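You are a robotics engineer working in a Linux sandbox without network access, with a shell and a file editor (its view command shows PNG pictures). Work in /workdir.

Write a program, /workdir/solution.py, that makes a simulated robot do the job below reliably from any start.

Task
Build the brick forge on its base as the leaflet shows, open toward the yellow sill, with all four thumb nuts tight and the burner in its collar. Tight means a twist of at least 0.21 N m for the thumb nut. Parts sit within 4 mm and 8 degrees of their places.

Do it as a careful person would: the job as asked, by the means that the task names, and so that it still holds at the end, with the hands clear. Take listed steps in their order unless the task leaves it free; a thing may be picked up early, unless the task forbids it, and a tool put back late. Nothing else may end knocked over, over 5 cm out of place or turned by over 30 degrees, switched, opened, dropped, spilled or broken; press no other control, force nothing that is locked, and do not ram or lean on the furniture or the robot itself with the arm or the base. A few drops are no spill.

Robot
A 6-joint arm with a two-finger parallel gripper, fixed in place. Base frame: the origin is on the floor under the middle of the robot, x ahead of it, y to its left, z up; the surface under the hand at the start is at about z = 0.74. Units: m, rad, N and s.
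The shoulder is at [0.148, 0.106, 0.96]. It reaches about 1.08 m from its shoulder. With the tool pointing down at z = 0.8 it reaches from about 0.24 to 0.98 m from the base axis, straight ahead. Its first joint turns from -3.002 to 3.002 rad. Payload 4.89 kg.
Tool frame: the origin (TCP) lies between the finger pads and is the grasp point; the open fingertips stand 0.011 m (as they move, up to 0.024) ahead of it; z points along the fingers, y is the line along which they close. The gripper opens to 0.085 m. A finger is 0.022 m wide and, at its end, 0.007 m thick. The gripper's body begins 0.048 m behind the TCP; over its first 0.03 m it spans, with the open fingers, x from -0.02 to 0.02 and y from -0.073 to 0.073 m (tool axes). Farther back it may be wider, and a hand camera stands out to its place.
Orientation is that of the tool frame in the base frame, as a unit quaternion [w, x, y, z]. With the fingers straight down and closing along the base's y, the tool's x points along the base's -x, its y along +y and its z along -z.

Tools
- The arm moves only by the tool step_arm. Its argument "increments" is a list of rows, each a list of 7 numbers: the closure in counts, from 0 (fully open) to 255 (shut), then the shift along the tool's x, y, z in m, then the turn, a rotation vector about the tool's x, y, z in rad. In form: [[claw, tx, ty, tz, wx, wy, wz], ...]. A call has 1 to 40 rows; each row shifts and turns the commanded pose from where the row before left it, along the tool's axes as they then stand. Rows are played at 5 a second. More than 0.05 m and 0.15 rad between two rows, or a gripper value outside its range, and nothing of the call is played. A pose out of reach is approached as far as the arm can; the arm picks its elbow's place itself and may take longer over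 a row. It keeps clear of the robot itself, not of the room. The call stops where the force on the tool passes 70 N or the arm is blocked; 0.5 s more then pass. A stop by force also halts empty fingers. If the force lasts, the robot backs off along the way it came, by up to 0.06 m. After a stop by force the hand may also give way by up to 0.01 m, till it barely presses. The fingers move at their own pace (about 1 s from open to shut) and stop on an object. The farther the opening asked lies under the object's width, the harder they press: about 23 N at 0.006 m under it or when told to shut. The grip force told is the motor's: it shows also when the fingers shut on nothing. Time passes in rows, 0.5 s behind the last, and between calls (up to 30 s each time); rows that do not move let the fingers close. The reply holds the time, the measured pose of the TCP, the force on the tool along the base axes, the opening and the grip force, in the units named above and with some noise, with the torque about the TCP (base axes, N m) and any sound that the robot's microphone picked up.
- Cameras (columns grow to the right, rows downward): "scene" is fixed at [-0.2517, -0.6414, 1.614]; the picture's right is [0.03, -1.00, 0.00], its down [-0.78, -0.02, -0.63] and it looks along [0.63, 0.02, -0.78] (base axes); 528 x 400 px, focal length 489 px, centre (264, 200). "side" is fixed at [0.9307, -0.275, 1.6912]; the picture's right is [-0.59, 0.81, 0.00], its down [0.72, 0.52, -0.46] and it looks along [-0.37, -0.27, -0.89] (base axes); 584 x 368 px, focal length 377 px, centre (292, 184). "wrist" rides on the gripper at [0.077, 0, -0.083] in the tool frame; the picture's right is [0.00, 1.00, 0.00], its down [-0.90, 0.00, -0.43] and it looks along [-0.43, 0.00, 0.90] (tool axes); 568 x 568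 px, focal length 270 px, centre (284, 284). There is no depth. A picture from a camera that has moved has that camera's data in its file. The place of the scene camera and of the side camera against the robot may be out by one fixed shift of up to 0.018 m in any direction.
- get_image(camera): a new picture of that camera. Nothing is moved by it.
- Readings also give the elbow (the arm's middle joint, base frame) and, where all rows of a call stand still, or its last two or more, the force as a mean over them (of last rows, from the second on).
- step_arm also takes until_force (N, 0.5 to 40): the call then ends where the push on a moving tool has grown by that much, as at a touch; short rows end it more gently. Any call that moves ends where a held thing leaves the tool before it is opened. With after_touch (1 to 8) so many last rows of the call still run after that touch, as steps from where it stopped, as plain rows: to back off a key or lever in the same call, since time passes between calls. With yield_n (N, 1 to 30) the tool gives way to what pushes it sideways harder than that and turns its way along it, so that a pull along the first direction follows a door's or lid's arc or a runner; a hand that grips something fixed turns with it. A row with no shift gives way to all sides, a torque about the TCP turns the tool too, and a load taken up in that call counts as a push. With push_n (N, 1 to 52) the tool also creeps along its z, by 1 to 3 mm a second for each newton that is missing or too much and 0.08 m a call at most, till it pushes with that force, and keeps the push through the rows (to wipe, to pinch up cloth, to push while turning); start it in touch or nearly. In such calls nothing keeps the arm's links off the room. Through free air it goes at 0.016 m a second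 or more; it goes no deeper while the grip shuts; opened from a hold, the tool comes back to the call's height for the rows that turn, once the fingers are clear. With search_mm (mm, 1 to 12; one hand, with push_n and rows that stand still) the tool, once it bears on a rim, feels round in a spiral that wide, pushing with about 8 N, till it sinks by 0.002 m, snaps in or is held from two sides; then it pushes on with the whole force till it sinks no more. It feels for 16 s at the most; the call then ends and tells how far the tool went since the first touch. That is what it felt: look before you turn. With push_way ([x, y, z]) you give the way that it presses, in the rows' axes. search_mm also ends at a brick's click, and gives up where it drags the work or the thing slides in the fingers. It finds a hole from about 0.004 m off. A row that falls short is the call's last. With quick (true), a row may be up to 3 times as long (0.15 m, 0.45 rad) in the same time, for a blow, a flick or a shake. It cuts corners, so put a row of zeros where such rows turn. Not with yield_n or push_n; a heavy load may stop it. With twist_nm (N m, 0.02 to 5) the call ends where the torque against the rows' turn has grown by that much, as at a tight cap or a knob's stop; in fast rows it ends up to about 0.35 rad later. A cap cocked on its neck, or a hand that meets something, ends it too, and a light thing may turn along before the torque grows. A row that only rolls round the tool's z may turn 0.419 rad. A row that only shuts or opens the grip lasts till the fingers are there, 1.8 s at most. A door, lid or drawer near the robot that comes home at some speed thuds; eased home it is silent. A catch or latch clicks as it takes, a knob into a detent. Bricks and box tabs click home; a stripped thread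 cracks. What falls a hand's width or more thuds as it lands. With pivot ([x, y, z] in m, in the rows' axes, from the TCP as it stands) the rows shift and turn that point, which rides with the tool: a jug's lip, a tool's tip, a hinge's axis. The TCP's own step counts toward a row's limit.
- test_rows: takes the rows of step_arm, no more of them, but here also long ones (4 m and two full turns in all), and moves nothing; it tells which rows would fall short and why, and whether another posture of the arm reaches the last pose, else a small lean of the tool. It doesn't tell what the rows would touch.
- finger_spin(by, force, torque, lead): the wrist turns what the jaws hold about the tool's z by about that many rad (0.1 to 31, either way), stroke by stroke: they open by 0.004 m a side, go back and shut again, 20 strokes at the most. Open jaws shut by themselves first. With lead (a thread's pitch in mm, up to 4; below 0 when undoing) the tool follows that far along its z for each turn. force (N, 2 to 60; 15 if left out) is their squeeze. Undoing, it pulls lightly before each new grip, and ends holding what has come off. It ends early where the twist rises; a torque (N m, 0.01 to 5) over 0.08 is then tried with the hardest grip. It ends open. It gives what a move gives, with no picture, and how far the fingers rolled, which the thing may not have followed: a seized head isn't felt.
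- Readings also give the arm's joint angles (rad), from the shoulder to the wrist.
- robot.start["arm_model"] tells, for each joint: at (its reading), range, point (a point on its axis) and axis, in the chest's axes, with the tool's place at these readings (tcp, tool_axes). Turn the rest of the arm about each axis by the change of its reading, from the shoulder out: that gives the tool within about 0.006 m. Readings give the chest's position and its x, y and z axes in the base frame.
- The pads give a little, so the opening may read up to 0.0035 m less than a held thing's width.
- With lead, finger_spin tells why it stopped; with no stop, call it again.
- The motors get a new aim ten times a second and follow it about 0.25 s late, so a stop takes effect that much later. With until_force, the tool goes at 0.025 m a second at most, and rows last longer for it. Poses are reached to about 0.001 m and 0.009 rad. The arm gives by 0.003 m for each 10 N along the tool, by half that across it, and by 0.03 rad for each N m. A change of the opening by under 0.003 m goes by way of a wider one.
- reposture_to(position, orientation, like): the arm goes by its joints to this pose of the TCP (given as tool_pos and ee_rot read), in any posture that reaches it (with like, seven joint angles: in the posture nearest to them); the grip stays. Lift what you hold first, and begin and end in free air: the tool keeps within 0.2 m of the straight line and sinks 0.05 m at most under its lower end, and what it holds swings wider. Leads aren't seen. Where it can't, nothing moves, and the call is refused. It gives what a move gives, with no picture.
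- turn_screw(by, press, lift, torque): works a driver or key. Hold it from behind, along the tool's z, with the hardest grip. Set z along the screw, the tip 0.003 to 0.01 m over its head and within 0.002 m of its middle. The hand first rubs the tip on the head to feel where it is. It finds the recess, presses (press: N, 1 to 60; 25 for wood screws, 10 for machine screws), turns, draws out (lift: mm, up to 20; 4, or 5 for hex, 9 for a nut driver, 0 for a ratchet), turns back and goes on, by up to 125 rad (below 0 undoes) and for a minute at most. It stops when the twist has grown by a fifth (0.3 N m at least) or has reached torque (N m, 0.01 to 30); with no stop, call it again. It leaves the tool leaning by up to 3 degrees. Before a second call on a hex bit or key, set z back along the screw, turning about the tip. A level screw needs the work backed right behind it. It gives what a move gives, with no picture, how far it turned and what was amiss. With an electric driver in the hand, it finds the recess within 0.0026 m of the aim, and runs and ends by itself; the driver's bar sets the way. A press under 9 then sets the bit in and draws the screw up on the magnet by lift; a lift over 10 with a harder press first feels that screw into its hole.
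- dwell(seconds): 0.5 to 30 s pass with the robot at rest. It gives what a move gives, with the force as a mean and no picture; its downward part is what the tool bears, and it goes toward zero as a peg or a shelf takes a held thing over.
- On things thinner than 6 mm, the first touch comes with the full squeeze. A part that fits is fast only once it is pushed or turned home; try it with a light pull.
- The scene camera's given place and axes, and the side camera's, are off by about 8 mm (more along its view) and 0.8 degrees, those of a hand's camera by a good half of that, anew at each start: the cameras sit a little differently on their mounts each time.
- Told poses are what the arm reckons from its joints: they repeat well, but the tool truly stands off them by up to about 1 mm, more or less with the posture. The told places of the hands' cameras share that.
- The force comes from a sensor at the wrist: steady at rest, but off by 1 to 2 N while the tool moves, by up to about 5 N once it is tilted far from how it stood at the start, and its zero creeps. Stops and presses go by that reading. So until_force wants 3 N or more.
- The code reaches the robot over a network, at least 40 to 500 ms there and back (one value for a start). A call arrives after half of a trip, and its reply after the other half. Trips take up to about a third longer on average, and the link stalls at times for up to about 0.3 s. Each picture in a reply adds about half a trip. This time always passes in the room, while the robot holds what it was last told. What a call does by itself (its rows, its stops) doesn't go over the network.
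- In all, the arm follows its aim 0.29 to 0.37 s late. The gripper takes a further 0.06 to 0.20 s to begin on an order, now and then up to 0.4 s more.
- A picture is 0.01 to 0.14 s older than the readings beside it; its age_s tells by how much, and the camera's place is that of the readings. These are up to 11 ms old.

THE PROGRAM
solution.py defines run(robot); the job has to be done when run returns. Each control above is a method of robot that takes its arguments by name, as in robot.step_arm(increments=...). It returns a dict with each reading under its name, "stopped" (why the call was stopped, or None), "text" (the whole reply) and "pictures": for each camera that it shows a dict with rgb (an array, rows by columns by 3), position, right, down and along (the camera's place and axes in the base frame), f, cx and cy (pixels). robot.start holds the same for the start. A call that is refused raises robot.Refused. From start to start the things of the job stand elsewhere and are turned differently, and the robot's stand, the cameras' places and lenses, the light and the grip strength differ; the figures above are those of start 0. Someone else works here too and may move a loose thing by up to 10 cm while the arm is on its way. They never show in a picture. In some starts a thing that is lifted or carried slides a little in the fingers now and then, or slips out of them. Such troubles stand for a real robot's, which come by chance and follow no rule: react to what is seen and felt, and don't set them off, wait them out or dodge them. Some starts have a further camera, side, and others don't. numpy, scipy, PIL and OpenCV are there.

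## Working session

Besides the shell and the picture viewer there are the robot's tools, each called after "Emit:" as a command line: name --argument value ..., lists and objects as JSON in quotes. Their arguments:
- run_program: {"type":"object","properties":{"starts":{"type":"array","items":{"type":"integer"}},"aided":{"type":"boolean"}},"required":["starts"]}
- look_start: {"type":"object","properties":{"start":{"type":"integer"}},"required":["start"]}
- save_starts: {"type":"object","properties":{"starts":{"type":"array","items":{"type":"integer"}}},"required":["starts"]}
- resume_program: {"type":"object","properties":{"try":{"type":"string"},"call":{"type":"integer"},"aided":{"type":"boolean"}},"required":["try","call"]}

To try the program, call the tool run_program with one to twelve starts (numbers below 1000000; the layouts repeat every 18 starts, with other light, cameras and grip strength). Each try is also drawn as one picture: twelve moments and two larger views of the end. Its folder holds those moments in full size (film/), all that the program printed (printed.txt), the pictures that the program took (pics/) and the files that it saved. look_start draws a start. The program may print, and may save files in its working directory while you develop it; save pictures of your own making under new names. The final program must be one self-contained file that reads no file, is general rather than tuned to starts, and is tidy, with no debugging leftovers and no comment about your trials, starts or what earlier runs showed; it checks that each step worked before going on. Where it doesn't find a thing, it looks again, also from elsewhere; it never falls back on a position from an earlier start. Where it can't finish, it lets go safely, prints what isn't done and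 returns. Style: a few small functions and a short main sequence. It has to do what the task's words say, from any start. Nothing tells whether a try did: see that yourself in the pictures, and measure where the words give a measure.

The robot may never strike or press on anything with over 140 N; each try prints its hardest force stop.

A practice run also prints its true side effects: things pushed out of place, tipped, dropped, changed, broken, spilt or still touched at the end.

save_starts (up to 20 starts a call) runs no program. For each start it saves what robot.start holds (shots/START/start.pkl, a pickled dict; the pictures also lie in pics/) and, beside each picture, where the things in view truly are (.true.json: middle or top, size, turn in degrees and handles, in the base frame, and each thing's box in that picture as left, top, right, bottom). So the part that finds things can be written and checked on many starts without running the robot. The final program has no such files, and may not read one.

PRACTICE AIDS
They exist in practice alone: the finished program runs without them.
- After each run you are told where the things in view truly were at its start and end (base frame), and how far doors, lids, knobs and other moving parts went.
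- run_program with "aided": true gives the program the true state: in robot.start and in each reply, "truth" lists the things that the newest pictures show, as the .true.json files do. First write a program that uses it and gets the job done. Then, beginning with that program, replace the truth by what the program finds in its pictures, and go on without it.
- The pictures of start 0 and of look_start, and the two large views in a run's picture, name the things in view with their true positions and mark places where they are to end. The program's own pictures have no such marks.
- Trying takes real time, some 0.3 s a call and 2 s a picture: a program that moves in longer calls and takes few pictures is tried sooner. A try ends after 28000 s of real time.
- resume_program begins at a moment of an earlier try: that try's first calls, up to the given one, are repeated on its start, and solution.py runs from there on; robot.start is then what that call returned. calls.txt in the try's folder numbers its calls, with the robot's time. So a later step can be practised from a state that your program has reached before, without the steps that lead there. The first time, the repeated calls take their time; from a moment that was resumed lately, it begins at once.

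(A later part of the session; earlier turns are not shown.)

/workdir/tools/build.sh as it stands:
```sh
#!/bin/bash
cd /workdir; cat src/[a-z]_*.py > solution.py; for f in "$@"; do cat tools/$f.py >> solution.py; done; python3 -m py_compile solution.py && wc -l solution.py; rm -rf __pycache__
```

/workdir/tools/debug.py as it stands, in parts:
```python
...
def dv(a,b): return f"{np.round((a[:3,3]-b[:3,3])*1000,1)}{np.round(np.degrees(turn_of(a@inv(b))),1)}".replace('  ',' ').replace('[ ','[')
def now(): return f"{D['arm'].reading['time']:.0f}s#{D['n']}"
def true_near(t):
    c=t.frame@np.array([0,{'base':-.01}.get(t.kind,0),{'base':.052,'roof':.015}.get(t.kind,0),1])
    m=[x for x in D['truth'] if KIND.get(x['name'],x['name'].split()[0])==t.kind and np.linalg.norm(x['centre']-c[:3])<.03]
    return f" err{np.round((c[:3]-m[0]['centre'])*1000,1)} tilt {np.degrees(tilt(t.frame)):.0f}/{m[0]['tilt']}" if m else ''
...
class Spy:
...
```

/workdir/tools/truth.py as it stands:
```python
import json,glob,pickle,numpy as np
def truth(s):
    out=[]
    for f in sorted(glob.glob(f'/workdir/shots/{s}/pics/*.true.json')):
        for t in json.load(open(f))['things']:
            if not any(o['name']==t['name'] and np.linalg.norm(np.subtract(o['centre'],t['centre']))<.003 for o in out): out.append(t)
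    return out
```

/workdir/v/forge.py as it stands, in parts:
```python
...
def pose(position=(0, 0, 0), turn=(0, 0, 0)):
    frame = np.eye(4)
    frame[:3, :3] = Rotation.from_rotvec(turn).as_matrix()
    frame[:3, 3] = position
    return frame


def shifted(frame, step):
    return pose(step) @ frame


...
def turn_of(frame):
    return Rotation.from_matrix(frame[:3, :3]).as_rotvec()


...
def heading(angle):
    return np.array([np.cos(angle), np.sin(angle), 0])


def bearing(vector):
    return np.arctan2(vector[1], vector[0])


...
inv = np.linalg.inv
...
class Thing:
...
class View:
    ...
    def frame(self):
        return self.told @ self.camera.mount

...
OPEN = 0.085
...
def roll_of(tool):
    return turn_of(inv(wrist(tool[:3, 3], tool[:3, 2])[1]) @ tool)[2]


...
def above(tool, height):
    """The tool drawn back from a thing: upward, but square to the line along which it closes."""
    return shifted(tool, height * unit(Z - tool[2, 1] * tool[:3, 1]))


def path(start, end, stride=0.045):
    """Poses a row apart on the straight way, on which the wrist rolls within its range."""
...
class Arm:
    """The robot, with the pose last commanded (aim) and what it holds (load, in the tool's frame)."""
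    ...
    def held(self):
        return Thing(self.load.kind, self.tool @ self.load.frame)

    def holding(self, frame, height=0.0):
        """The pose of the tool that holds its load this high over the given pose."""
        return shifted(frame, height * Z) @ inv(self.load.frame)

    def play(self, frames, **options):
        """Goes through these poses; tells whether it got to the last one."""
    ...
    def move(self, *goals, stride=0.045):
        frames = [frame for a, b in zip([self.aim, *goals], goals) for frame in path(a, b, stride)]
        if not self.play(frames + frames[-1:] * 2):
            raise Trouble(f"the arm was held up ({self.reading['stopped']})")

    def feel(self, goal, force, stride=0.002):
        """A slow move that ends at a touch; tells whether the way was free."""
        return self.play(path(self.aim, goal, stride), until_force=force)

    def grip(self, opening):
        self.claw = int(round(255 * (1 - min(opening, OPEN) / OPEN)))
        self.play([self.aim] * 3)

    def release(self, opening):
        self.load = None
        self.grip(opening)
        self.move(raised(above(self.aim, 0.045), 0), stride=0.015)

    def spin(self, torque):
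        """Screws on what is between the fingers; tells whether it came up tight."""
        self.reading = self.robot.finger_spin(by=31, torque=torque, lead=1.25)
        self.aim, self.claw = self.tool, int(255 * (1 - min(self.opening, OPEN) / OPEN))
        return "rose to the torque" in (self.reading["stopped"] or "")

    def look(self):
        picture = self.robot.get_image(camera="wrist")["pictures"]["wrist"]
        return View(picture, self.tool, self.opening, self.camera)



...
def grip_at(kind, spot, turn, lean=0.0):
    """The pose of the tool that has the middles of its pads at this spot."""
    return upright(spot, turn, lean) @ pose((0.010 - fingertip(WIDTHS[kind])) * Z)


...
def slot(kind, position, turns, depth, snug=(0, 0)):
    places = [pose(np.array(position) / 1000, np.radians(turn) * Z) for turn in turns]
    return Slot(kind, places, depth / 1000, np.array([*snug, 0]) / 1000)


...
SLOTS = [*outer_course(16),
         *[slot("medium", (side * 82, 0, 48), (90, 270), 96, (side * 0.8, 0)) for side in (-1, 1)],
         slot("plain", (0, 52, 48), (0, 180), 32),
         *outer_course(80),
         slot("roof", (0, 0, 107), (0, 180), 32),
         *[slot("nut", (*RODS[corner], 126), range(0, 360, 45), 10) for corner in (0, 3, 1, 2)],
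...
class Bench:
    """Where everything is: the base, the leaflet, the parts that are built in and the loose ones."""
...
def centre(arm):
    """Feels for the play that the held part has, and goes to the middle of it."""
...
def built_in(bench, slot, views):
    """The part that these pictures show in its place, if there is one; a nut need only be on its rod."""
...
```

```bash
cd /workdir && cut -c1-200 runs/017_start18/printed.txt | sed -n 1,61p; ls runs/017_start18/*.jpg | head -3; python3 - <<'E'
import sys; sys.path.insert(0,'tools')
from truth import truth
for t in truth(0): print(t['name'],[round(x,3) for x in t['centre']],t['yaw'],t['tilt'])
E
```

```text
survey 34s#22 missing ['medium'] base 0.83  err[ 0.2  0.3 -1. ] tilt 0/0 [-5.3  1.9  6.1]
0 long 34s#22 direct [ 769. -465.  764.] cost 7.1 lean 10,10 open 52,52
  picked 80s#31 0.036 41.7
   load 84s#33 [0.7 0.5 1. ][0.1 -0. -0.2] 0.93 z 932.5  err[ 0.5  1.2 -1.5] tilt 0/2
   base True [-0.2 0.4 -0. ][0.  0. -0.2] 0.88  err[-0.   0.7 -1. ] tilt 0/0
   load 86s#35 [-0.3 -0.1 -0.4][0. -0.1 0. ] 0.95 z 916.4  err[ 0.2  1.  -1.6] tilt 0/1
   base True [0.4 0.1 -0. ][0. 0. 0.1] 0.87  err[ 0.4  0.8 -1. ] tilt 0/0
   load 92s#39 [-0.3 -0.1 3.1][-0.  0.8 0.3] 0.96 z 892.1  err[ 0.2  0.7 -1.9] tilt 1/1
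   centre [0.2 -0.3 0. ][0
   touch 102s#46 5 [0.4  0.7 110.2]
   load 102s#47 [-0.1 -0.1 -0.1][0.  0. -0.2] 0.95 z 885.2  err[ 0.1  0.2 -1.8] tilt 0/0
   centre [0.3 -0.6 0. ][0
   touch 112s#54 5 [0.4  0.6 109.9]
   load 112s#55 [0. 0.1 0.1][0. 0.1 0. ] 0.95 z 884.7  err[ 0.7  0.6 -1.3] tilt 0/0
   centre [0.3 -0.4 0. ][-
   touch 121s#62 5 [0.5  0.3 110. ]
   load 121s#63 [-0.1 0.1 -0. ][0. 0.2 0. ] 0.96 z 885.0  err[-0.   0.4 -1. ] tilt 0/0
   centre [0.3 -0.5 -0. ][
   touch 130s#70 5 [1.3  0.6 109.8]
   load 130s#71 [0.1 -0.3 -0.5][0. -0.1 -0. ] 0.94 z 885.3  err[ 0.4  0.5 -1.7] tilt 0/0
   centre [-0.1 -0.4 0. ][
   touch 140s#78 5 [0.  1.2 110. ]
   load 140s#79 [0.1 0.3 0.2][-0.  0.1 0. ] 0.95 z 884.8  err[-0.2  0.6 -1.2] tilt 0/0
   centre [-0.1 -0.6 0. ][
  slide_in False [0.4 -0.5 107.5][-0.1 -0.6 -0.6]
   load 150s#87 [-0.1 -0.2 0. ][-0. -0. 0.] 0.93 z 919.4  err[ 0.2  0.7 -1.6] tilt 1/1
   base True [-0.1 -0.2 0. ][0. 0. 0.1] 0.91  err[ 0.3  0.6 -1. ] tilt 0/0
   load 153s#89 [-0.  0.1 0. ][0. -0. -0.] 0.95 z 915.0  err[ 0.1  1.1 -1. ] tilt 0/0
   base True [0.1 0.3 0. ][0.  0. -0.1] 0.90  err[ 0.4  0.9 -1. ] tilt 0/0
   load 159s#93 [-0.  0.1 0.1][0. 0. -0.] 0.95 z 894.9  err[ 0.4  0.8 -1.1] tilt 0/0
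   centre [-0.  0.3 0. ][0
   touch 170s#100 5 [0.7  0.1 108.3]
   load 170s#101 [0.3 0. -0.3][0. -0.1 -0. ] 0.95 z 883.6  err[ 0.2  0.3 -1.4] tilt 1/1
   centre [0.1 0.6 0. ][-0
   touch 179s#108 5 [0.3  0.6 109.7]
   load 179s#109 [-0. -0.  0.1][0. -0. 0.] 0.96 z 884.5  err[ 0.2  0.4 -1.5] tilt 0/0
   centre [-0.2 0.5 -0. ][
   touch 189s#116 5 [0.8  1. 110.2]
   load 189s#117 [-0.1 -0.3 0.3][0. 0.1 0. ] 0.96 z 884.8  err[ 0.4  0.4 -2.2] tilt 0/0
   centre [-0.2 0.5 -0. ][
   touch 198s#124 5 [1.7  0.9 110.1]
   load 198s#125 [0.1 -0.1 -0.2][0.  0. -0.1] 0.94 z 885.2  err[ 0.1  0.5 -1.8] tilt 0/0
   centre [-0.3 0.3 0. ][-
   touch 208s#132 5 [-0.2  0.7 110. ]
   load 208s#133 [-0.1 0.3 0.1][0.  0.1 -0. ] 0.95 z 884.9  err[ 0.6  1.2 -1.1] tilt 0/0
   centre [0.2 0.5 -0. ][0
  slide_in False [0.  -0.1 107.5][-0.3 0.3 0.2]
   load 218s#141 [-0.2 0.1 0.2][0. 0. 0.1] 0.94 z 919.2  err[ 0.1  0.4 -1.8] tilt 0/0
   base True [0. -0.4 -0. ][0. 0. 0.1] 0.88  err[ 0.4  0.5 -1. ] tilt 0/0
   load 220s#143 [0.2 -0.1 -0.4][0. -0.1 -0. ] 0.94 z 915.8  err[ 0.2  0.8 -1.2] tilt 0/0
   base True [0.  0.1 -0. ][0.  0. -0.1] 0.90  err[ 0.4  0.7 -1. ] tilt 0/0
   load 226s#147 [-0.1 -0.1 0.1][0. -0. -0.] 0.95 z 895.1  err[ 0.7  1.  -0.9] tilt 0/0
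   centre [-1. -0.2 -0. ][
   touch 247s#155 5 [0.5 1. 21.8]
   load 247s#156 [0.2 0.2 -0.1][0.  0.4 -0. ] 0.91 z 796.9  err[ 0.2  0.3 -1.1] tilt 1/0
   centre [-0.9 0.4 0. ][0
   touch 258s#163 5 [0. 0.2 7.3]
   load 258s#164 [-0.1 -0.4 0.1][-0. -0.  0.1] 0.95 z 782.1  err[-0.1  1.  -1.9] tilt 0/0
  slide_in True [-1.3 0.3 3.1][0.2 0.3 -0.4]
   base True [-0. -0.5 0. ][0. 0. 0.2] 0.75  err[ 0.3  0.2 -1. ] tilt 0/0
  built_in ('[0.1 0.2 0.1][-0.1 0.2 0.3]', np.float64(0.99), ' err[ 0.1  0.1 -0.9] tilt 0/0')
runs/017_start18/t177.jpg
runs/017_start18/t330.jpg
runs/017_start18/t337.jpg
forge base [0.523, -0.643, 0.816] 136.0 0
long brick [0.769, -0.466, 0.765] -45.0 0
short brick [0.119, -0.941, 0.756] 127.0 0
short brick [0.347, -0.695, 0.764] 86.0 9
medium brick [0.886, -0.423, 0.762] -46.0 22
medium brick [0.742, -0.535, 0.765] -44.0 0
plain brick [0.133, -0.769, 0.761] 3.0 6
long brick [0.725, -0.316, 0.765] -50.0 0
short brick [0.296, -0.559, 0.756] 48.0 0
short brick [0.578, -0.444, 0.765] 129.0 0
forge roof [0.363, -0.915, 0.785] -135.0 0
gas burner [0.211, -0.636, 0.801] 51.0 0
thumb nut [0.445, -0.457, 0.748] -46.0 0
thumb nut [0.733, -0.188, 0.748] -23.0 0
thumb nut [0.585, -0.294, 0.748] 7.0 0
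thumb nut [0.514, -0.339, 0.748] -165.0 0
```

View /workdir/start0/pics/000_side.png

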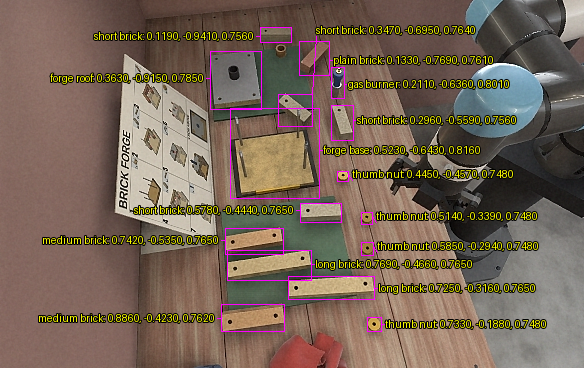

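```bash
cd /workdir && cut -c1-200 runs/017_start19/printed.txt | grep -n -A14 '^10 nut' ; grep -n -e finger_spin -e 'get_image' runs/017_start19/calls.txt | sed -n 95,104p; sed -n 1,3p runs/017_start19/calls.txt; cat tools/exp5.py tools/expbase.py
```

```text
168:10 nut 733s#400 direct [ 153. -599.  748.] cost 0.0 lean 0,0 open 46,46
169-  picked 751s#409 0.0301 20.9
170-   load 755s#411 [1.7 -0.4 -0.2][0.3 1.6 -0. ] 0.91 z 925.2  err[-0.6 -0.4  0.2] tilt 2/1
171-   base True [0.4 -0.1 -0. ][0. -0. -0.2] 0.89  err[0.2 0.1 0.2] tilt 0/0
172-   load 757s#413 [0.1 0.1 -0.2][0.1 0.1 -0. ] 0.89 z 908.2  err[-0.2 -0.9  0.2] tilt 0/1
173-   base True [0.2 -0.1 0. ][0. -0.  0.1] 0.92  err[ 0.4 -0.1  0.2] tilt 0/0
174-   touch 765s#417 4 [0.1 -0.7 4.2]
175-   touch 766s#418 6 [0. 0. 4.6]
176-   touch 772s#420 4 [-1.  0.6 -3.3]
177-  start_nut True [-0.9 -0.  7.2][0.1  0. -86.1]
178-   base True [-0.3 -0.2 -0. ][-0. 0. -0.] 0.80  err[-0.9 -0.2  0.2] tilt 0/0
179-  built_in ('[-1.3 -0.6 5.5][-0.6 0.  0. ]', np.float64(0.93), ' err[-1.4 -0.6 -1.3] tilt 1/0')
180-11 nut 776s#423 direct [ 691. -223.  749.] cost 0.0 lean 1,0 open 46,46
181-  picked 794s#432 0.0297 21.5
182-   load 799s#434 [1. -0.2 -0.6][-0.  0.7 0. ] 0.98 z 925.6  err[-0.4 -0.6  0.6] tilt 1/0
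389:389 716.7 s get_image
397:397 728.9 s get_image
400:400 733.6 s get_image
403:403 740.2 s get_image
405:405 742.2 s get_image
411:411 755.1 s get_image
413:413 757.2 s get_image
423:423 775.7 s get_image
426:426 783.0 s get_image
428:428 785.1 s get_image
1 3.4 s step_arm
2 3.6 s get_image
3 6.2 s step_arm
def run(robot):
    arm=Arm(robot); arm.claw=255; T0=arm.tool; rod=np.array([.5739,-.4703,0])
    def nut():
        t=[t for t in robot.get_image(camera='wrist')['truth'] if 'nut' in t['name'] and t['centre'][2]>.85][0]; return np.array(t['centre']),t['tilt']
    def F(n=3):
        arm.play([arm.aim]*n); r=arm.reading; return np.array(r.get('mean force',r['wrist_force']))
    c,t=nut(); print(c,t,T0[:3,3],roll_of(T0)); P=shifted(T0,(rod-c)*(1,1,0))
    for dx,dy in [(0,0),(1,0),(-1,0),(0,2),(0,-2),(3,0),(-3,0),(0,4.5)]:
        Q=shifted(P,np.array([dx,dy,0])*.001); arm.move(shifted(Q,.004*Z)); arm.move(shifted(Q,-.006*Z)); a=arm.tool[:3,3]
        ok=arm.feel(shifted(Q,-.022*Z),4,.001); b=arm.tool[:3,3]; print((dx,dy),ok,'from',(a-P[:3,3])*1000,'to',(b-P[:3,3])*1000,F(),nut(),arm.reading['text'].split('\n')[-1][:60])
        if (dx,dy) in [(0,0),(3,0),(0,2)]:
            C=arm.aim.copy(); out=[]
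            for d in (X,-X,Y,-Y):
                arm.play([shifted(C,.0025*d)]*2); f=F(); out.append(f'{((arm.tool-P)[:3,3]@abs(d)*1000):.1f}:{f@abs(d):.1f}')
            arm.move(C); print('   probe',out,nut())
        ok=arm.feel(shifted(arm.aim,.006*Z),4,.001); print('   pull free',ok)
    arm.move(shifted(P,.004*Z)); arm.move(shifted(P,-.006*Z)); arm.feel(shifted(P,-.022*Z),4,.001)
    for k in range(4):
        C=shifted(arm.aim,-.0008*Z); ax=pose(rod)
        arm.play([ax@pose(-.0002*(i+1)/6*Z,-.7*(i+1)/6*Z)@inv(ax)@C for i in range(6)]); f=F(); C=arm.aim.copy(); z=arm.tool[2,3]
        ok=arm.feel(shifted(C,.004*Z),4,.001); print('turn',k,roll_of(arm.tool),f,arm.reading['torque'],z,'pull free',ok,arm.tool[2,3],nut())
        if ok: arm.feel(shifted(C,-.004*Z),4,.001)

import pickle
from PIL import Image
np.set_printoptions(precision=4,suppress=True,linewidth=170)
KIND={'forge base':'base','forge roof':'roof','gas burner':'burner','thumb nut':'nut'}
def true_thing(t):
    k=KIND.get(t['name'],t['name'].split()[0]); F=pose(t['centre'],np.radians(t['yaw']+180*(k=='short'))*Z)
    if k=='base': F=F@pose((0,.01,-.052))
    if k=='roof': F=F@pose((0,0,-.015))
    return Thing(k,F)
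def draw(view,things,name,others=()):
    im=cv2.resize(view.rgb,None,fx=1.5,fy=1.5,interpolation=cv2.INTER_CUBIC)
    for t in things:
        p,_=edges(t.kind,carry(inv(t.frame),view.eye)); p=carry(t.frame,p); p=p[view.shows(p,[*things,*others])]
        if len(p):
            for u,v in (view.project(p)+.5)*1.5-.5: cv2.circle(im,(int(u*16),int(v*16)),10,(0,255,255),-1,cv2.LINE_AA,4)
    Image.fromarray(im).save(name+'.png')
def slots():
    out=[]
    for level in range(3):
        z=.016+.032*level
        if level==1: out+=[("medium",(-.082,0,z),(90,270)),("medium",(.082,0,z),(90,270)),("plain",(0,.052,z),(0,180))]
        else: out+=[("long",(0,.052,z),(0,180)),("short",(-.082,-.0185,z),(270,)),("short",(.082,-.0185,z),(270,))]
    out+=[("roof",(0,0,.107),(0,180))]+[("nut",(x/1000,y/1000,.126),range(0,360,45)) for x,y in RODS]+[("burner",(0,0,.165),range(0,360,30))]
    return out
def say(arm,tag):
    r=arm.reading; print('  ',tag,r['tool_pos'],'F',r['wrist_force'],'T',r['torque'],'w',r['width'],r['gripper_force'],bool(r['stopped']), [l for l in r['text'].split('\n') if 'sound' in l.lower() or 'heard' in l.lower()])
def at(T,z):
    T=T.copy(); T[2,3]=max(z,T[2,3]); return T
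def travel(arm,T,z=.97):
    ok=arm.move(at(arm.aim,z),at(T,z),T)
    if not ok: print('travel failed',arm.reading['text'])
def dv(a,b):
    return np.round((a[:3,3]-b[:3,3])*1000,1),np.round(np.degrees(turn_of(a@inv(b))),1)
```

```bash
cd /workdir && cat > tools/mkresume.py <<'E'
# usage: mkresume.py rundir view nbuilt [loaded] -> tools/state.py (bench state as literals for resume_program)
import sys,pickle,numpy as np
d=pickle.load(open(f'{sys.argv[1]}/v{sys.argv[2]}.pkl','rb')); n=int(sys.argv[3])
L=lambda a:np.round(np.asarray(a,float),6).tolist()
things=[(k,L(f)) for k,f in d['things']]
open('/workdir/tools/state.py','w').write(f'''
def restore(robot):
    arm=Arm(robot); arm.camera.mount=np.array({L(d['mount'])}); arm.camera.wood=np.array({L(d['wood'])},'f4')
    arm.claw=int(round(255*(1-min(arm.opening,OPEN)/OPEN)))
    things=[Thing(k,np.array(f)) for k,f in {things}]
    bench=Bench(things[0],things[-1]); bench.built=[Thing(s.kind,s.places[0]) for s in SLOTS[:{n}]]; bench.loose=things[1+{n}:-1]
    load={d['load'] and (d['load'][0],L(d['load'][1]))}
    if load: arm.load=Thing(load[0],np.array(load[1])); arm.claw=255
    D['bench']=bench
    return arm,bench
''')
print([k for k,_ in things],d['load'] and d['load'][0])
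E
python3 tools/mkresume.py runs/017_start19 423 10
cat > tools/exp6.py <<'E'
def run(robot):
    robot=Spy(robot); arm,bench=restore(robot); slot=SLOTS[10]
    seen=built_in(bench,slot,[arm.look()]); spot=seen.frame[:3,3]+.006*Z
    tool=grip_at('nut',spot,bearing(spot)); arm.move(above(tool,.045)); arm.grip(.046); arm.move(above(tool,.025)); arm.feel(tool,5,.004)
    for i in range(4):
        t=arm.spin(.28); print(arm.reading['text'][-330:].replace('\n',' | '))
        if t or i>=2 and arm.reading['fingers rolled']<5: break
    def nut(): return [(t['centre'],t['yaw']) for t in robot.get_image(camera='wrist')['truth'] if 'nut' in t['name'] and t['centre'][2]>.85]
    print(nut(),roll_of(arm.tool))
    arm.grip(0); T0=np.array(arm.reading['torque']); print(arm.opening,arm.reading['gripper_force'])
    a=arm.aim; out=[]
    for k in range(1,9):
        arm.play([a@pose(turn=.04*k*Z)]*3); out.append(round(arm.reading['torque'][2]-T0[2],3))
    print(out,nut())
    arm.release(.046)
E
tools/build.sh debug state exp6
```

```text
['base', 'long', 'short', 'short', 'medium', 'medium', 'plain', 'long', 'short', 'short', 'roof', 'nut', 'nut', 'nut', 'burner', 'leaflet'] None
1255 solution.py
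```

Emit:
resume_program --try "017_start19" --call 423 --aided true

```text
start 19: the program ran to its end; ended at 1089 s after 22 calls; force stops 0; side effects: none; picture: runs/018_start19/film.png
truly, at the start (base frame, m): forge base middle [0.447, -0.667, 0.816], turned -135.0 degrees; long brick middle [0.733, -0.501, 0.765], turned -45.0 degrees; short brick middle [0.53, -0.781, 0.756], turned 35.0 degrees; short brick middle [0.04, -0.953, 0.756], turned -129.0 degrees; medium brick middle [0.658, -0.619, 0.765], turned -45.0 degrees; medium brick middle [0.706, -0.571, 0.765], turned -44.0 degrees; plain brick middle [0.257, -0.798, 0.765], turned 21.0 degrees; long brick middle [0.772, -0.412, 0.765], turned -45.0 degrees; short brick middle [0.499, -0.374, 0.756], turned 56.0 degrees; short brick middle [0.585, -0.415, 0.765], turned -128.0 degrees; forge roof middle [0.328, -0.95, 0.785], turned -135.0 degrees; gas burner middle [0.103, -1.017, 0.801], turned 170.0 degrees; thumb nut middle [0.578, -0.306, 0.748], turned -149.0 degrees; thumb nut middle [0.487, -0.505, 0.753], turned -15.0 degrees; thumb nut middle [0.691, -0.223, 0.748], turned 130.0 degrees; thumb nut middle [0.532, -0.206, 0.748], turned -135.0 degrees
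truly, at the end (base frame, m): forge base middle [0.448, -0.667, 0.816], turned -135.0 degrees; long brick middle [0.491, -0.711, 0.78], turned -135.0 degrees; short brick middle [0.5, -0.602, 0.844], turned -45.0 degrees; short brick middle [0.384, -0.719, 0.844], turned -45.0 degrees; medium brick middle [0.397, -0.733, 0.812], turned -45.0 degrees; medium brick middle [0.514, -0.616, 0.812], turned -45.0 degrees; plain brick middle [0.492, -0.711, 0.812], turned 45.0 degrees; long brick middle [0.492, -0.711, 0.844], turned -135.0 degrees; short brick middle [0.383, -0.719, 0.78], turned -45.0 degrees; short brick middle [0.5, -0.603, 0.78], turned -45.0 degrees; forge roof middle [0.455, -0.674, 0.886], turned -135.0 degrees; gas burner middle [0.103, -1.017, 0.801], turned 170.0 degrees; thumb nut middle [0.578, -0.306, 0.748], turned -149.0 degrees; thumb nut middle [0.549, -0.653, 0.89], turned 51.0 degrees; thumb nut middle [0.691, -0.223, 0.748], turned 130.0 degrees; thumb nut middle [0.532, -0.206, 0.748], turned -135.0 degrees
  built_in ('[-1.6 -0.7 5.7][-0.5 0.2 -0. ]', np.float64(0.93), ' err[-1.4 -0.6 -1.1] tilt 1/0')
    spin 785s#6 [0.5489, -0.6526, 0.9124] 18.5 None []
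-1.4, 0.5] | mean force: [-1.06, -1.5, 0.51] | torque: [0.19, -0.11, -0.01] | width: 0.0448 | gripper_force: 0.0 | joint angles: [-1.094, 0.855, 0.0, 0.935, 1.794, 1.569, 2.56] | elbow: [0.2129, -0.2809, 1.239] | chest position: [-0.0, 0.0, 0.9602] | chest axes: [[1.0, 0.0, 0.0], [0.0, 1.0, 0.0], [0.0, 0.0, 1.0]] | fingers rolled: 18.5 | strokes: 7
    spin 853s#7 [0.5497, -0.6528, 0.9106] 15.708 None []
3, 0.2] | mean force: [-0.43, -1.39, -0.03] | torque: [0.16, -0.13, -0.04] | width: 0.0448 | gripper_force: 0.1 | joint angles: [-1.089, 0.86, 0.0, 0.929, 1.791, 1.58, 2.553] | elbow: [0.2151, -0.282, 1.2371] | chest position: [-0.0, 0.0, 0.9602] | chest axes: [[1.0, 0.0, 0.0], [0.0, 1.0, 0.0], [0.0, 0.0, 1.0]] | fingers rolled: 15.708 | strokes: 6
    spin 919s#8 [0.5485, -0.6517, 0.909] 12.584 None []
.6, 0.5] | mean force: [-0.89, -0.76, 0.46] | torque: [0.07, -0.16, -0.03] | width: 0.0448 | gripper_force: 0.2 | joint angles: [-1.091, 0.862, 0.0, 0.927, 1.782, 1.58, 2.971] | elbow: [0.2148, -0.283, 1.237] | chest position: [-0.0, 0.0, 0.9602] | chest axes: [[1.0, 0.0, 0.0], [0.0, 1.0, 0.0], [0.0, 0.0, 1.0]] | fingers rolled: 12.584 | strokes: 8
    spin 990s#9 [0.5498, -0.6528, 0.9092] 12.113 None []
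, -0.1] | mean force: [-0.88, -1.41, -0.03] | torque: [0.16, -0.08, 0.0] | width: 0.0448 | gripper_force: 0.0 | joint angles: [-1.093, 0.866, 0.0, 0.92, 1.778, 1.571, 1.948] | elbow: [0.2151, -0.2841, 1.2349] | chest position: [-0.0, 0.0, 0.9602] | chest axes: [[1.0, 0.0, 0.0], [0.0, 1.0, 0.0], [0.0, 0.0, 1.0]] | fingers rolled: 12.113 | strokes: 8
[([0.549, -0.653, 0.89], 52.0)] 1.9478906917367083
0.0297 20.8
[np.float64(0.25), np.float64(0.22), np.float64(0.18), np.float64(0.16), np.float64(0.16), np.float64(0.12), np.float64(0.07), np.float64(0.1)] [([0.549, -0.653, 0.89], 51.0)]
```

```bash
cd /workdir && cat > tools/exp6.py <<'E'
def run(robot):
    robot=Spy(robot); arm,bench=restore(robot); slot=SLOTS[10]
    def nut(): return [(t['centre'][2],t['yaw']) for t in robot.get_image(camera='wrist')['truth'] if 'nut' in t['name'] and t['centre'][2]>.85]
    def T(n=2): arm.play([arm.aim]*n); return arm.reading['torque'][2]
    print('rest',[T() for _ in range(6)],nut())
    spot=np.array([.5491,-.6527,.896])
    def sweep(dz,turn,sign=1,n=16,step=.03):
        arm.grip(.046); tool=grip_at('nut',spot+dz*Z,bearing(spot)+turn); arm.move(tool); z=T(); arm.grip(0); w=arm.opening; a=arm.aim; out=[]; r0=roll_of(arm.tool)
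        for k in range(1,n+1):
            arm.play([a@pose(turn=sign*step*k*Z)]*3); out.append(f"{(arm.reading['torque'][2]-z)*100:.0f}")
        print(dz,turn,'w',w,arm.opening,' '.join(out),round(roll_of(arm.tool)-r0,3),nut())
    sweep(0,0); sweep(0,.15); sweep(-.004,0); sweep(.004,0)
    arm.grip(.046); arm.move(grip_at('nut',spot,bearing(spot)))
    for t in (.21,.23,.25,.27):
        arm.reading=robot.finger_spin(by=2,torque=t,lead=1.25); print(t,nut())
    arm.aim=arm.tool
    sweep(0,0,-1,24,.03)
    sweep(0,0,1,30,.03)
    arm.release(.046)
E
tools/build.sh debug state exp6
```

```text
1259 solution.py
```

Emit:
resume_program --try "018_start19" --call 432 --aided true

```text
start 19: the program ran to its end; ended at 1365 s after 167 calls; force stops 0; side effects: none; picture: runs/019_start19/film.png
truly, at the start (base frame, m): forge base middle [0.447, -0.667, 0.816], turned -135.0 degrees; long brick middle [0.733, -0.501, 0.765], turned -45.0 degrees; short brick middle [0.53, -0.781, 0.756], turned 35.0 degrees; short brick middle [0.04, -0.953, 0.756], turned -129.0 degrees; medium brick middle [0.658, -0.619, 0.765], turned -45.0 degrees; medium brick middle [0.706, -0.571, 0.765], turned -44.0 degrees; plain brick middle [0.257, -0.798, 0.765], turned 21.0 degrees; long brick middle [0.772, -0.412, 0.765], turned -45.0 degrees; short brick middle [0.499, -0.374, 0.756], turned 56.0 degrees; short brick middle [0.585, -0.415, 0.765], turned -128.0 degrees; forge roof middle [0.328, -0.95, 0.785], turned -135.0 degrees; gas burner middle [0.103, -1.017, 0.801], turned 170.0 degrees; thumb nut middle [0.578, -0.306, 0.748], turned -149.0 degrees; thumb nut middle [0.487, -0.505, 0.753], turned -15.0 degrees; thumb nut middle [0.691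, -0.223, 0.748], turned 130.0 degrees; thumb nut middle [0.532, -0.206, 0.748], turned -135.0 degrees
truly, at the end (base frame, m): forge base middle [0.448, -0.667, 0.816], turned -135.0 degrees; long brick middle [0.491, -0.711, 0.78], turned -135.0 degrees; short brick middle [0.5, -0.602, 0.844], turned -45.0 degrees; short brick middle [0.384, -0.719, 0.844], turned -45.0 degrees; medium brick middle [0.397, -0.733, 0.812], turned -45.0 degrees; medium brick middle [0.514, -0.616, 0.812], turned -45.0 degrees; long brick middle [0.492, -0.711, 0.844], turned -135.0 degrees; short brick middle [0.383, -0.719, 0.78], turned -45.0 degrees; short brick middle [0.5, -0.603, 0.78], turned -45.0 degrees; forge roof middle [0.455, -0.674, 0.886], turned -135.0 degrees; gas burner middle [0.103, -1.017, 0.801], turned 170.0 degrees; thumb nut middle [0.578, -0.306, 0.748], turned -149.0 degrees; thumb nut middle [0.549, -0.653, 0.89], turned 35.0 degrees; thumb nut middle [0.691, -0.223, 0.748], turned 130.0 degrees; thumb nut middle [0.532, -0.206, 0.748], turned -135.0 degrees; forge leaflet middle [0.659, -0.879, 0.873], turned -135.0 degrees
rest [0.0, -0.01, -0.01, -0.02, -0.03, -0.03] [(0.89, 52.0)]
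0 0 w 0.0297 0.0301 11 18 28 26 24 24 20 16 13 12 11 12 7 8 2 3 0.479 [(0.89, 51.0)]
0 0.15 w 0.0304 0.0304 11 9 5 6 -2 2 17 24 35 31 26 22 23 18 20 18 0.486 [(0.89, 50.0)]
-0.004 0 w 0.0301 0.0297 5 17 20 26 25 26 27 28 23 30 31 32 34 35 32 25 0.483 [(0.89, 33.0)]
0.004 0 w 0.0301 0.0301 19 14 17 10 8 14 6 4 4 0 -3 0 20 23 28 24 0.478 [(0.89, 33.0)]
    spin 1208s#94 [0.5497, -0.6536, 0.9086] 0.349 the twist at the wrist rose to the torque asked for []
0.21 [(0.89, 33.0)]
    spin 1222s#96 [0.5497, -0.6535, 0.9086] 0.0 the twist at the wrist rose to the torque asked for []
0.23 [(0.89, 33.0)]
    spin 1236s#98 [0.5497, -0.6535, 0.9087] 0.0 the twist at the wrist rose to the torque asked for []
0.25 [(0.89, 33.0)]
    spin 1249s#100 [0.5497, -0.6533, 0.9087] 0.0 the twist at the wrist rose to the torque asked for []
0.27 [(0.89, 33.0)]
0 0 w 0.0301 0.029 -9 -3 7 -8 -26 -35 -28 -25 -20 -22 -12 -17 -22 -14 -14 -14 -6 -8 -10 -4 0 -9 -12 -23 -0.717 [(0.89, 35.0)]
0 0 w 0.0304 0.029 16 18 15 13 11 7 8 4 2 -4 19 25 31 32 27 27 25 24 16 18 18 15 9 11 -4 5 1 13 18 28 0.895 [(0.89, 35.0)]
```

```bash
cd /workdir
python3 tools/mkresume.py runs/017_start18 47 0
cat > tools/exp7.py <<'E'
def run(robot):
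    robot=Spy(robot); arm,bench=restore(robot); slot=SLOTS[0]
    goal=min((bench.base.frame@p for p in slot.places),key=lambda g:np.linalg.norm(turn_of(inv(g)@arm.held.frame)))
    def tr(): return [(t['name'][:5],t['centre'],t['yaw']) for t in robot.get_image(camera='wrist')['truth'] if 'base' in t['name'] or t['centre'][2]>.85 and 'brick' in t['name']]
    print(tr(),dv(arm.held.frame,goal),arm.reading['wrist_force'],arm.reading['torque'],arm.reading['ee_rot'])
    h=arm.held.frame[2,3]-goal[2,3]+.003
    arm.move(arm.holding(goal,h)); mid=centre(arm); arm.move(mid); axis=pose(arm.held.frame[:3,3])
    def turned(a,T): return axis@pose(turn=a*Z)@inv(axis)@T
    def rd(): r=arm.reading; return f"yaw {np.degrees(turn_of(arm.tool@inv(mid))[2]):.2f} Tz {r['torque'][2]:.2f} F {r.get('mean force',r['wrist_force'])}"
    for a in (0,.01,.02,.03,.04,0,-.01,-.02,-.03,-.04,0):
        arm.play([turned(a,mid)]*3); print(round(np.degrees(a),2),rd())
    print(tr())
    for a in (0,.006,-.006,.012,-.012):
        arm.move(turned(a,mid)); ok=arm.feel(shifted(turned(a,mid),-.012*Z),5); print('down',round(np.degrees(a),2),ok,rd(),arm.reading['torque'],dv(arm.held.frame,goal))
        arm.move(turned(a,mid))
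    ax=arm.held.frame[:3,:3]
    for d in ((1,0),(-1,0),(0,1),(0,-1)):
        T=shifted(mid,ax@(*d,0)*.0008); arm.move(T); ok=arm.feel(shifted(T,-.012*Z),5); print('down',d,ok,rd(),arm.reading['torque'],dv(arm.held.frame,goal)); arm.move(T)
    print(tr())
E
tools/build.sh debug state exp7
```

```text
['base', 'plain', 'short', 'short', 'short', 'nut', 'long', 'nut', 'roof', 'medium', 'short', 'nut', 'nut', 'burner', 'leaflet'] long
1259 solution.py
```

Emit:
resume_program --try "017_start18" --call 47 --aided true

```text
start 18: the program ran to its end; ended at 168 s after 47 calls; force stops 0; side effects: forge long is still touched; picture: runs/020_start18/film.png
truly, at the start (base frame, m): forge base middle [0.523, -0.642, 0.816], turned 136.0 degrees; long brick middle [0.769, -0.466, 0.765], turned -45.0 degrees; short brick middle [0.119, -0.941, 0.756], turned 127.0 degrees; short brick middle [0.348, -0.695, 0.764], turned 86.0 degrees; medium brick middle [0.886, -0.423, 0.762], turned -46.0 degrees; medium brick middle [0.742, -0.535, 0.765], turned -44.0 degrees; plain brick middle [0.133, -0.769, 0.761], turned 3.0 degrees; long brick middle [0.725, -0.316, 0.765], turned -50.0 degrees; short brick middle [0.296, -0.558, 0.756], turned 48.0 degrees; short brick middle [0.578, -0.444, 0.765], turned 129.0 degrees; forge roof middle [0.363, -0.915, 0.785], turned -135.0 degrees; gas burner middle [0.211, -0.635, 0.801], turned 51.0 degrees; thumb nut middle [0.445, -0.457, 0.748], turned -46.0 degrees; thumb nut middle [0.733, -0.188, 0.748], turned -23.0 degrees; thumb nut middle [0.586, -0.294, 0.748], turned 7.0 degrees; thumb nut middle [0.514, -0.339, 0.748], turned -165.0 degrees
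truly, at the end (base frame, m): forge base middle [0.523, -0.642, 0.816], turned 135.0 degrees; long brick middle [0.481, -0.687, 0.889], turned -44.0 degrees; short brick middle [0.119, -0.941, 0.756], turned 127.0 degrees; short brick middle [0.348, -0.695, 0.764], turned 86.0 degrees; medium brick middle [0.886, -0.423, 0.762], turned -46.0 degrees; medium brick middle [0.742, -0.535, 0.765], turned -44.0 degrees; plain brick middle [0.133, -0.769, 0.761], turned 3.0 degrees; long brick middle [0.725, -0.316, 0.765], turned -50.0 degrees; short brick middle [0.296, -0.558, 0.756], turned 48.0 degrees; short brick middle [0.578, -0.444, 0.765], turned 129.0 degrees; forge roof middle [0.363, -0.915, 0.785], turned -135.0 degrees; gas burner middle [0.211, -0.635, 0.801], turned 51.0 degrees; thumb nut middle [0.445, -0.457, 0.748], turned -46.0 degrees; thumb nut middle [0.733, -0.188, 0.748], turned -23.0 degrees; thumb nut middle [0.586, -0.294, 0.748], turned 7.0 degrees; thumb nut middle [0.514, -0.339, 0.748], turned -165.0 degrees
[('forge', [0.523, -0.642, 0.816], 136.0), ('long ', [0.48, -0.686, 0.887], -45.0)] [0.1 -0.2 106. ][-0.1 -0.1 -0.5] [0.4, -0.4, -0.2] [0.08, 0.11, 0.01] [-0.073, 0.381, 0.921, 0.031]
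   centre [0.2 -0.5 0. ][0
0.0 yaw -0.27 Tz 0.01 F [-0.48, -0.87, -1.87]
0.57 yaw 0.61 Tz -0.05 F [-0.12, -0.49, -1.27]
1.15 yaw 0.88 Tz -0.28 F [-0.37, -0.73, -2.24]
1.72 yaw 1.24 Tz -0.98 F [-0.22, -0.06, -0.53]
2.29 yaw 1.61 Tz -1.39 F [0.47, -0.78, -0.07]
0.0 yaw 1.50 Tz -0.65 F [-0.06, -3.38, -2.03]
-0.57 yaw 0.25 Tz 0.13 F [-0.8, -1.24, -1.34]
-1.15 yaw -0.25 Tz 0.58 F [-2.8, -0.88, -0.97]
-1.72 yaw -0.88 Tz 1.05 F [-0.64, -1.04, -2.59]
-2.29 yaw -1.75 Tz 1.57 F [-1.42, -2.49, -3.12]
0.0 yaw -1.67 Tz 0.61 F [-0.65, -0.24, -3.33]
[('forge', [0.523, -0.642, 0.816], 135.0), ('long ', [0.48, -0.687, 0.889], -45.0)]
down 0.0 True yaw -0.24 Tz -0.05 F [0.0, 0.0, -1.0] [-0.01, 0.02, -0.05] [0.7 -1. 96.2][-0.4 -0.2 -0.3]
   touch 133s#24 5 [0.1 -0.3 9. ]
down 0.34 False yaw 0.35 Tz -0.29 F [0.3, -1.3, -1.8] [0.02, 0.16, -0.29] [0.4 -0.8 106. ][0.2 -0.2 0.3]
down -0.34 True yaw -0.63 Tz 0.01 F [0.4, 0.0, -1.1] [-0.01, 0.05, 0.01] [0. -0.1 96.5][-0.1 -0.4 -0.7]
   touch 143s#30 5 [0.1 -0.1 8.7]
down 0.69 False yaw 0.47 Tz -0.22 F [0.3, 0.2, -0.7] [0.0, 0.1, -0.22] [0.3 -0.7 105.7][-0.1 -0.2 0.4]
down -0.69 True yaw -0.41 Tz 0.01 F [-0.2, 0.1, -1.1] [-0.03, -0.02, 0.01] [0.8 -0.7 96.8][-0. -0.2 -0.4]
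down (1, 0) True yaw 0.10 Tz 0.01 F [0.2, 0.3, -1.4] [-0.06, 0.03, 0.01] [0.3 0.2 97.3][-0.2 -0.5 0.1]
   touch 157s#39 5 [0.1 0.1 8. ]
down (-1, 0) False yaw 0.10 Tz 0.01 F [-0.3, 0.1, -1.4] [-0.02, -0.05, 0.01] [0.8 -0.9 105. ][0.1 -0.  0.1]
   touch 162s#42 5 [-0.  0.2 8.3]
down (0, 1) False yaw 0.11 Tz -0.08 F [0.2, 0.8, 3.1] [0.47, 0.34, -0.08] [-0.5 -0.8 105.2][0.2 0.2 0.1]
down (0, -1) True yaw 0.00 Tz 0.01 F [-0.5, 0.1, -1.6] [-0.01, -0.06, 0.01] [0.8 -0.6 96.8][-0.3 -0.2 -0. ]
[('forge', [0.523, -0.642, 0.816], 135.0), ('long ', [0.481, -0.687, 0.889], -44.0)]
```

```bash
cd /workdir && cat > tools/exp7.py <<'E'
def run(robot):
    robot=Spy(robot); arm,bench=restore(robot); slot=SLOTS[0]
    goal=min((bench.base.frame@p for p in slot.places),key=lambda g:np.linalg.norm(turn_of(inv(g)@arm.held.frame)))
    def tr(): return [(t['name'][:5],t['centre'],t['yaw']) for t in robot.get_image(camera='wrist')['truth'] if 'base' in t['name'] or t['centre'][2]>.85 and 'brick' in t['name']]
    h=arm.held.frame[2,3]-goal[2,3]+.004
    arm.move(arm.holding(goal,h)); mid=centre(arm); arm.move(mid); axis=pose(arm.held.frame[:3,3]); ax=arm.held.frame[:3,:3]
    def off(T,d,a): return axis@pose(d,a*Z)@inv(axis)@T
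    for mode in ('jiggle','search'):
      for dx,dy,a in ((-1,0,0),(0,1,0),(0,0,.008),(1,1,.004),(-1,-1,-.008),(1.2,-1,.008),(0,-1.4,-.012)):
        T=off(mid,ax@(dx,dy,0)*.001,a); arm.move(T); low=shifted(T,-.013*Z)
        if arm.feel(low,5): print(mode,dx,dy,a,'free'); arm.feel(T,15); continue
        res=[]
        for k in range(3):
            z=arm.tool[2,3]; t0=arm.reading['time']
            if mode=='jiggle':
                A=shifted(arm.aim,-.001*Z)
                arm.play([off(A,.0012*min(1,(i+1)/4)*heading(i*np.pi/3),.01*np.sin(i*1.5)) for i in range(14)]+[A]*2)
            else:
                arm.reading=robot.step_arm(increments=[[255,0,0,0,0,0,0]]*2,push_n=6,search_mm=2,push_way=(inv(arm.aim)[:3,:3]@-Z).tolist()); arm.aim=arm.tool
            sunk=(z-arm.tool[2,3])*1000; dt=arm.reading['time']-t0; f=arm.reading['wrist_force']
            ok=sunk>4 or arm.feel(shifted(arm.aim,-.008*Z),5); res.append(f'{sunk:.1f}mm {dt:.0f}s {f} {ok}')
            if ok: break
        print(mode,dx,dy,a,res,tr()); arm.feel(shifted(arm.aim,(mid[2,3]-arm.aim[2,3])*Z),15)
E
tools/build.sh debug state exp7
```

```text
1263 solution.py
```

Emit:
resume_program --try "017_start18" --call 47 --aided true

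```text
start 18: the program ran to its end; ended at 347 s after 86 calls; force stops 0; side effects: forge long is still touched; picture: runs/021_start18/film.png
truly, at the start (base frame, m): forge base middle [0.523, -0.642, 0.816], turned 136.0 degrees; long brick middle [0.769, -0.466, 0.765], turned -45.0 degrees; short brick middle [0.119, -0.941, 0.756], turned 127.0 degrees; short brick middle [0.348, -0.695, 0.764], turned 86.0 degrees; medium brick middle [0.886, -0.423, 0.762], turned -46.0 degrees; medium brick middle [0.742, -0.535, 0.765], turned -44.0 degrees; plain brick middle [0.133, -0.769, 0.761], turned 3.0 degrees; long brick middle [0.725, -0.316, 0.765], turned -50.0 degrees; short brick middle [0.296, -0.558, 0.756], turned 48.0 degrees; short brick middle [0.578, -0.444, 0.765], turned 129.0 degrees; forge roof middle [0.363, -0.915, 0.785], turned -135.0 degrees; gas burner middle [0.211, -0.635, 0.801], turned 51.0 degrees; thumb nut middle [0.445, -0.457, 0.748], turned -46.0 degrees; thumb nut middle [0.733, -0.188, 0.748], turned -23.0 degrees; thumb nut middle [0.586, -0.294, 0.748], turned 7.0 degrees; thumb nut middle [0.514, -0.339, 0.748], turned -165.0 degrees
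truly, at the end (base frame, m): forge base middle [0.523, -0.642, 0.816], turned 136.0 degrees; long brick middle [0.479, -0.686, 0.891], turned -45.0 degrees; short brick middle [0.119, -0.941, 0.756], turned 127.0 degrees; short brick middle [0.348, -0.695, 0.764], turned 86.0 degrees; medium brick middle [0.886, -0.423, 0.762], turned -46.0 degrees; medium brick middle [0.742, -0.535, 0.765], turned -44.0 degrees; plain brick middle [0.133, -0.769, 0.761], turned 3.0 degrees; long brick middle [0.725, -0.316, 0.765], turned -50.0 degrees; short brick middle [0.296, -0.558, 0.756], turned 48.0 degrees; short brick middle [0.578, -0.444, 0.765], turned 129.0 degrees; forge roof middle [0.363, -0.915, 0.785], turned -135.0 degrees; gas burner middle [0.211, -0.635, 0.801], turned 51.0 degrees; thumb nut middle [0.445, -0.457, 0.748], turned -46.0 degrees; thumb nut middle [0.733, -0.188, 0.748], turned -23.0 degrees; thumb nut middle [0.586, -0.294, 0.748], turned 7.0 degrees; thumb nut middle [0.514, -0.339, 0.748], turned -165.0 degrees
   centre [0.1 -0.6 0. ][0
   touch 113s#8 5 [0.2 0.7 8.6]
jiggle -1 0 0 ['1.4mm 4s [-0.2, -0.6, -1.4] True'] [('forge', [0.523, -0.642, 0.816], 136.0), ('long ', [0.481, -0.687, 0.876], -44.0)]
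jiggle 0 1 0 free
   touch 130s#17 5 [0.2 -0.5 8.4]
jiggle 0 0 0.008 ['0.6mm 4s [0.1, -0.2, -1.3] True'] [('forge', [0.523, -0.642, 0.816], 136.0), ('long ', [0.48, -0.687, 0.877], -44.0)]
jiggle 1 1 0.004 free
   touch 147s#26 5 [-0.1 -0.5 9. ]
jiggle -1 -1 -0.008 ['1.4mm 4s [-3.2, -0.7, -2.1] True'] [('forge', [0.523, -0.642, 0.816], 136.0), ('long ', [0.481, -0.687, 0.878], -45.0)]
   touch 158s#32 5 [0.3 -0.  9.1]
   touch 164s#34 5 [-0.2 0.  7.9]
   touch 169s#36 5 [-0.2 0.  8. ]
   touch 174s#38 5 [0.2 -0.4 9. ]
jiggle 1.2 -1 0.008 ['0.4mm 4s [-1.6, -2.6, 0.2] False', '0.1mm 4s [-2.2, -2.0, 2.4] False', '-0.1mm 4s [-2.0, -2.4, 0.9] False'] [('forge', [0.523, -0.642, 0.816], 136.0), ('long ', [0.48, -0.686, 0.885], -44.0)]
   touch 179s#42 5 [-0.7 -0.6 10.2]
   touch 184s#44 5 [-0.1 0.2 8.5]
   touch 190s#46 5 [0.2 0.5 8.4]
jiggle 0 -1.4 -0.012 ['0.4mm 4s [-4.1, -3.7, -0.6] False', '0.1mm 4s [-3.6, -4.4, 1.6] False', '0.9mm 4s [-4.5, -4.6, -1.2] True'] [('forge', [0.523, -0.642, 0.816], 136.0), ('long ', [0.48, -0.686, 0.879], -45.0)]
   touch 201s#52 5 [0.5 0.9 9.2]
search -1 0 0 ['61.5mm 11s [-0.2, -0.3, -0.6] True'] [('forge', [0.523, -0.642, 0.816], 136.0)]
   touch 222s#57 5 [0.7 -0.5 13.4]
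    !! 222s#58 stopped in row 2: it sank and bears again, or is held from two sides; the commanded pose is now the measured one [] [0.4765, -0.6816, 0.8736] [0.1, 0.1, 0.8]
search 0 1 0 ['41.7mm 11s [0.1, 0.1, 0.8] True'] [('forge', [0.523, -0.642, 0.816], 136.0)]
   touch 241s#62 5 [-0.1 -0.2 8.3]
search 0 0 0.008 ['63.3mm 11s [-0.3, 0.3, -1.2] True'] [('forge', [0.523, -0.642, 0.816], 136.0)]
   touch 263s#67 5 [0.3 -0.2 9.7]
search 1 1 0.004 ['81.0mm 10s [0.5, -0.1, -1.1] True'] [('forge', [0.523, -0.642, 0.816], 136.0)]
   touch 287s#73 5 [-1.6 0.3 8.2]
search -1 -1 -0.008 ['72.9mm 10s [-1.2, 0.4, -0.2] True'] [('forge', [0.523, -0.642, 0.816], 135.0)]
   touch 308s#78 5 [-0.2 0.1 11.1]
search 1.2 -1 0.008 ['57.7mm 11s [-0.2, 0.6, 1.1] True'] [('forge', [0.523, -0.642, 0.816], 135.0)]
   touch 329s#83 5 [0.4 -1.3 9.2]
search 0 -1.4 -0.012 ['69.8mm 9s [-0.3, -0.9, 0.2] True'] [('forge', [0.523, -0.642, 0.816], 136.0)]
```

```bash
cd /workdir && grep -v '   touch' runs/021_start18/printed.txt | cut -c1-260
```

```text
   centre [0.1 -0.6 0. ][0
jiggle -1 0 0 ['1.4mm 4s [-0.2, -0.6, -1.4] True'] [('forge', [0.523, -0.642, 0.816], 136.0), ('long ', [0.481, -0.687, 0.876], -44.0)]
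jiggle 0 1 0 free
jiggle 0 0 0.008 ['0.6mm 4s [0.1, -0.2, -1.3] True'] [('forge', [0.523, -0.642, 0.816], 136.0), ('long ', [0.48, -0.687, 0.877], -44.0)]
jiggle 1 1 0.004 free
jiggle -1 -1 -0.008 ['1.4mm 4s [-3.2, -0.7, -2.1] True'] [('forge', [0.523, -0.642, 0.816], 136.0), ('long ', [0.481, -0.687, 0.878], -45.0)]
jiggle 1.2 -1 0.008 ['0.4mm 4s [-1.6, -2.6, 0.2] False', '0.1mm 4s [-2.2, -2.0, 2.4] False', '-0.1mm 4s [-2.0, -2.4, 0.9] False'] [('forge', [0.523, -0.642, 0.816], 136.0), ('long ', [0.48, -0.686, 0.885], -44.0)]
jiggle 0 -1.4 -0.012 ['0.4mm 4s [-4.1, -3.7, -0.6] False', '0.1mm 4s [-3.6, -4.4, 1.6] False', '0.9mm 4s [-4.5, -4.6, -1.2] True'] [('forge', [0.523, -0.642, 0.816], 136.0), ('long ', [0.48, -0.686, 0.879], -45.0)]
search -1 0 0 ['61.5mm 11s [-0.2, -0.3, -0.6] True'] [('forge', [0.523, -0.642, 0.816], 136.0)]
    !! 222s#58 stopped in row 2: it sank and bears again, or is held from two sides; the commanded pose is now the measured one [] [0.4765, -0.6816, 0.8736] [0.1, 0.1, 0.8]
search 0 1 0 ['41.7mm 11s [0.1, 0.1, 0.8] True'] [('forge', [0.523, -0.642, 0.816], 136.0)]
search 0 0 0.008 ['63.3mm 11s [-0.3, 0.3, -1.2] True'] [('forge', [0.523, -0.642, 0.816], 136.0)]
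search 1 1 0.004 ['81.0mm 10s [0.5, -0.1, -1.1] True'] [('forge', [0.523, -0.642, 0.816], 136.0)]
search -1 -1 -0.008 ['72.9mm 10s [-1.2, 0.4, -0.2] True'] [('forge', [0.523, -0.642, 0.816], 135.0)]
search 1.2 -1 0.008 ['57.7mm 11s [-0.2, 0.6, 1.1] True'] [('forge', [0.523, -0.642, 0.816], 135.0)]
search 0 -1.4 -0.012 ['69.8mm 9s [-0.3, -0.9, 0.2] True'] [('forge', [0.523, -0.642, 0.816], 136.0)]
```

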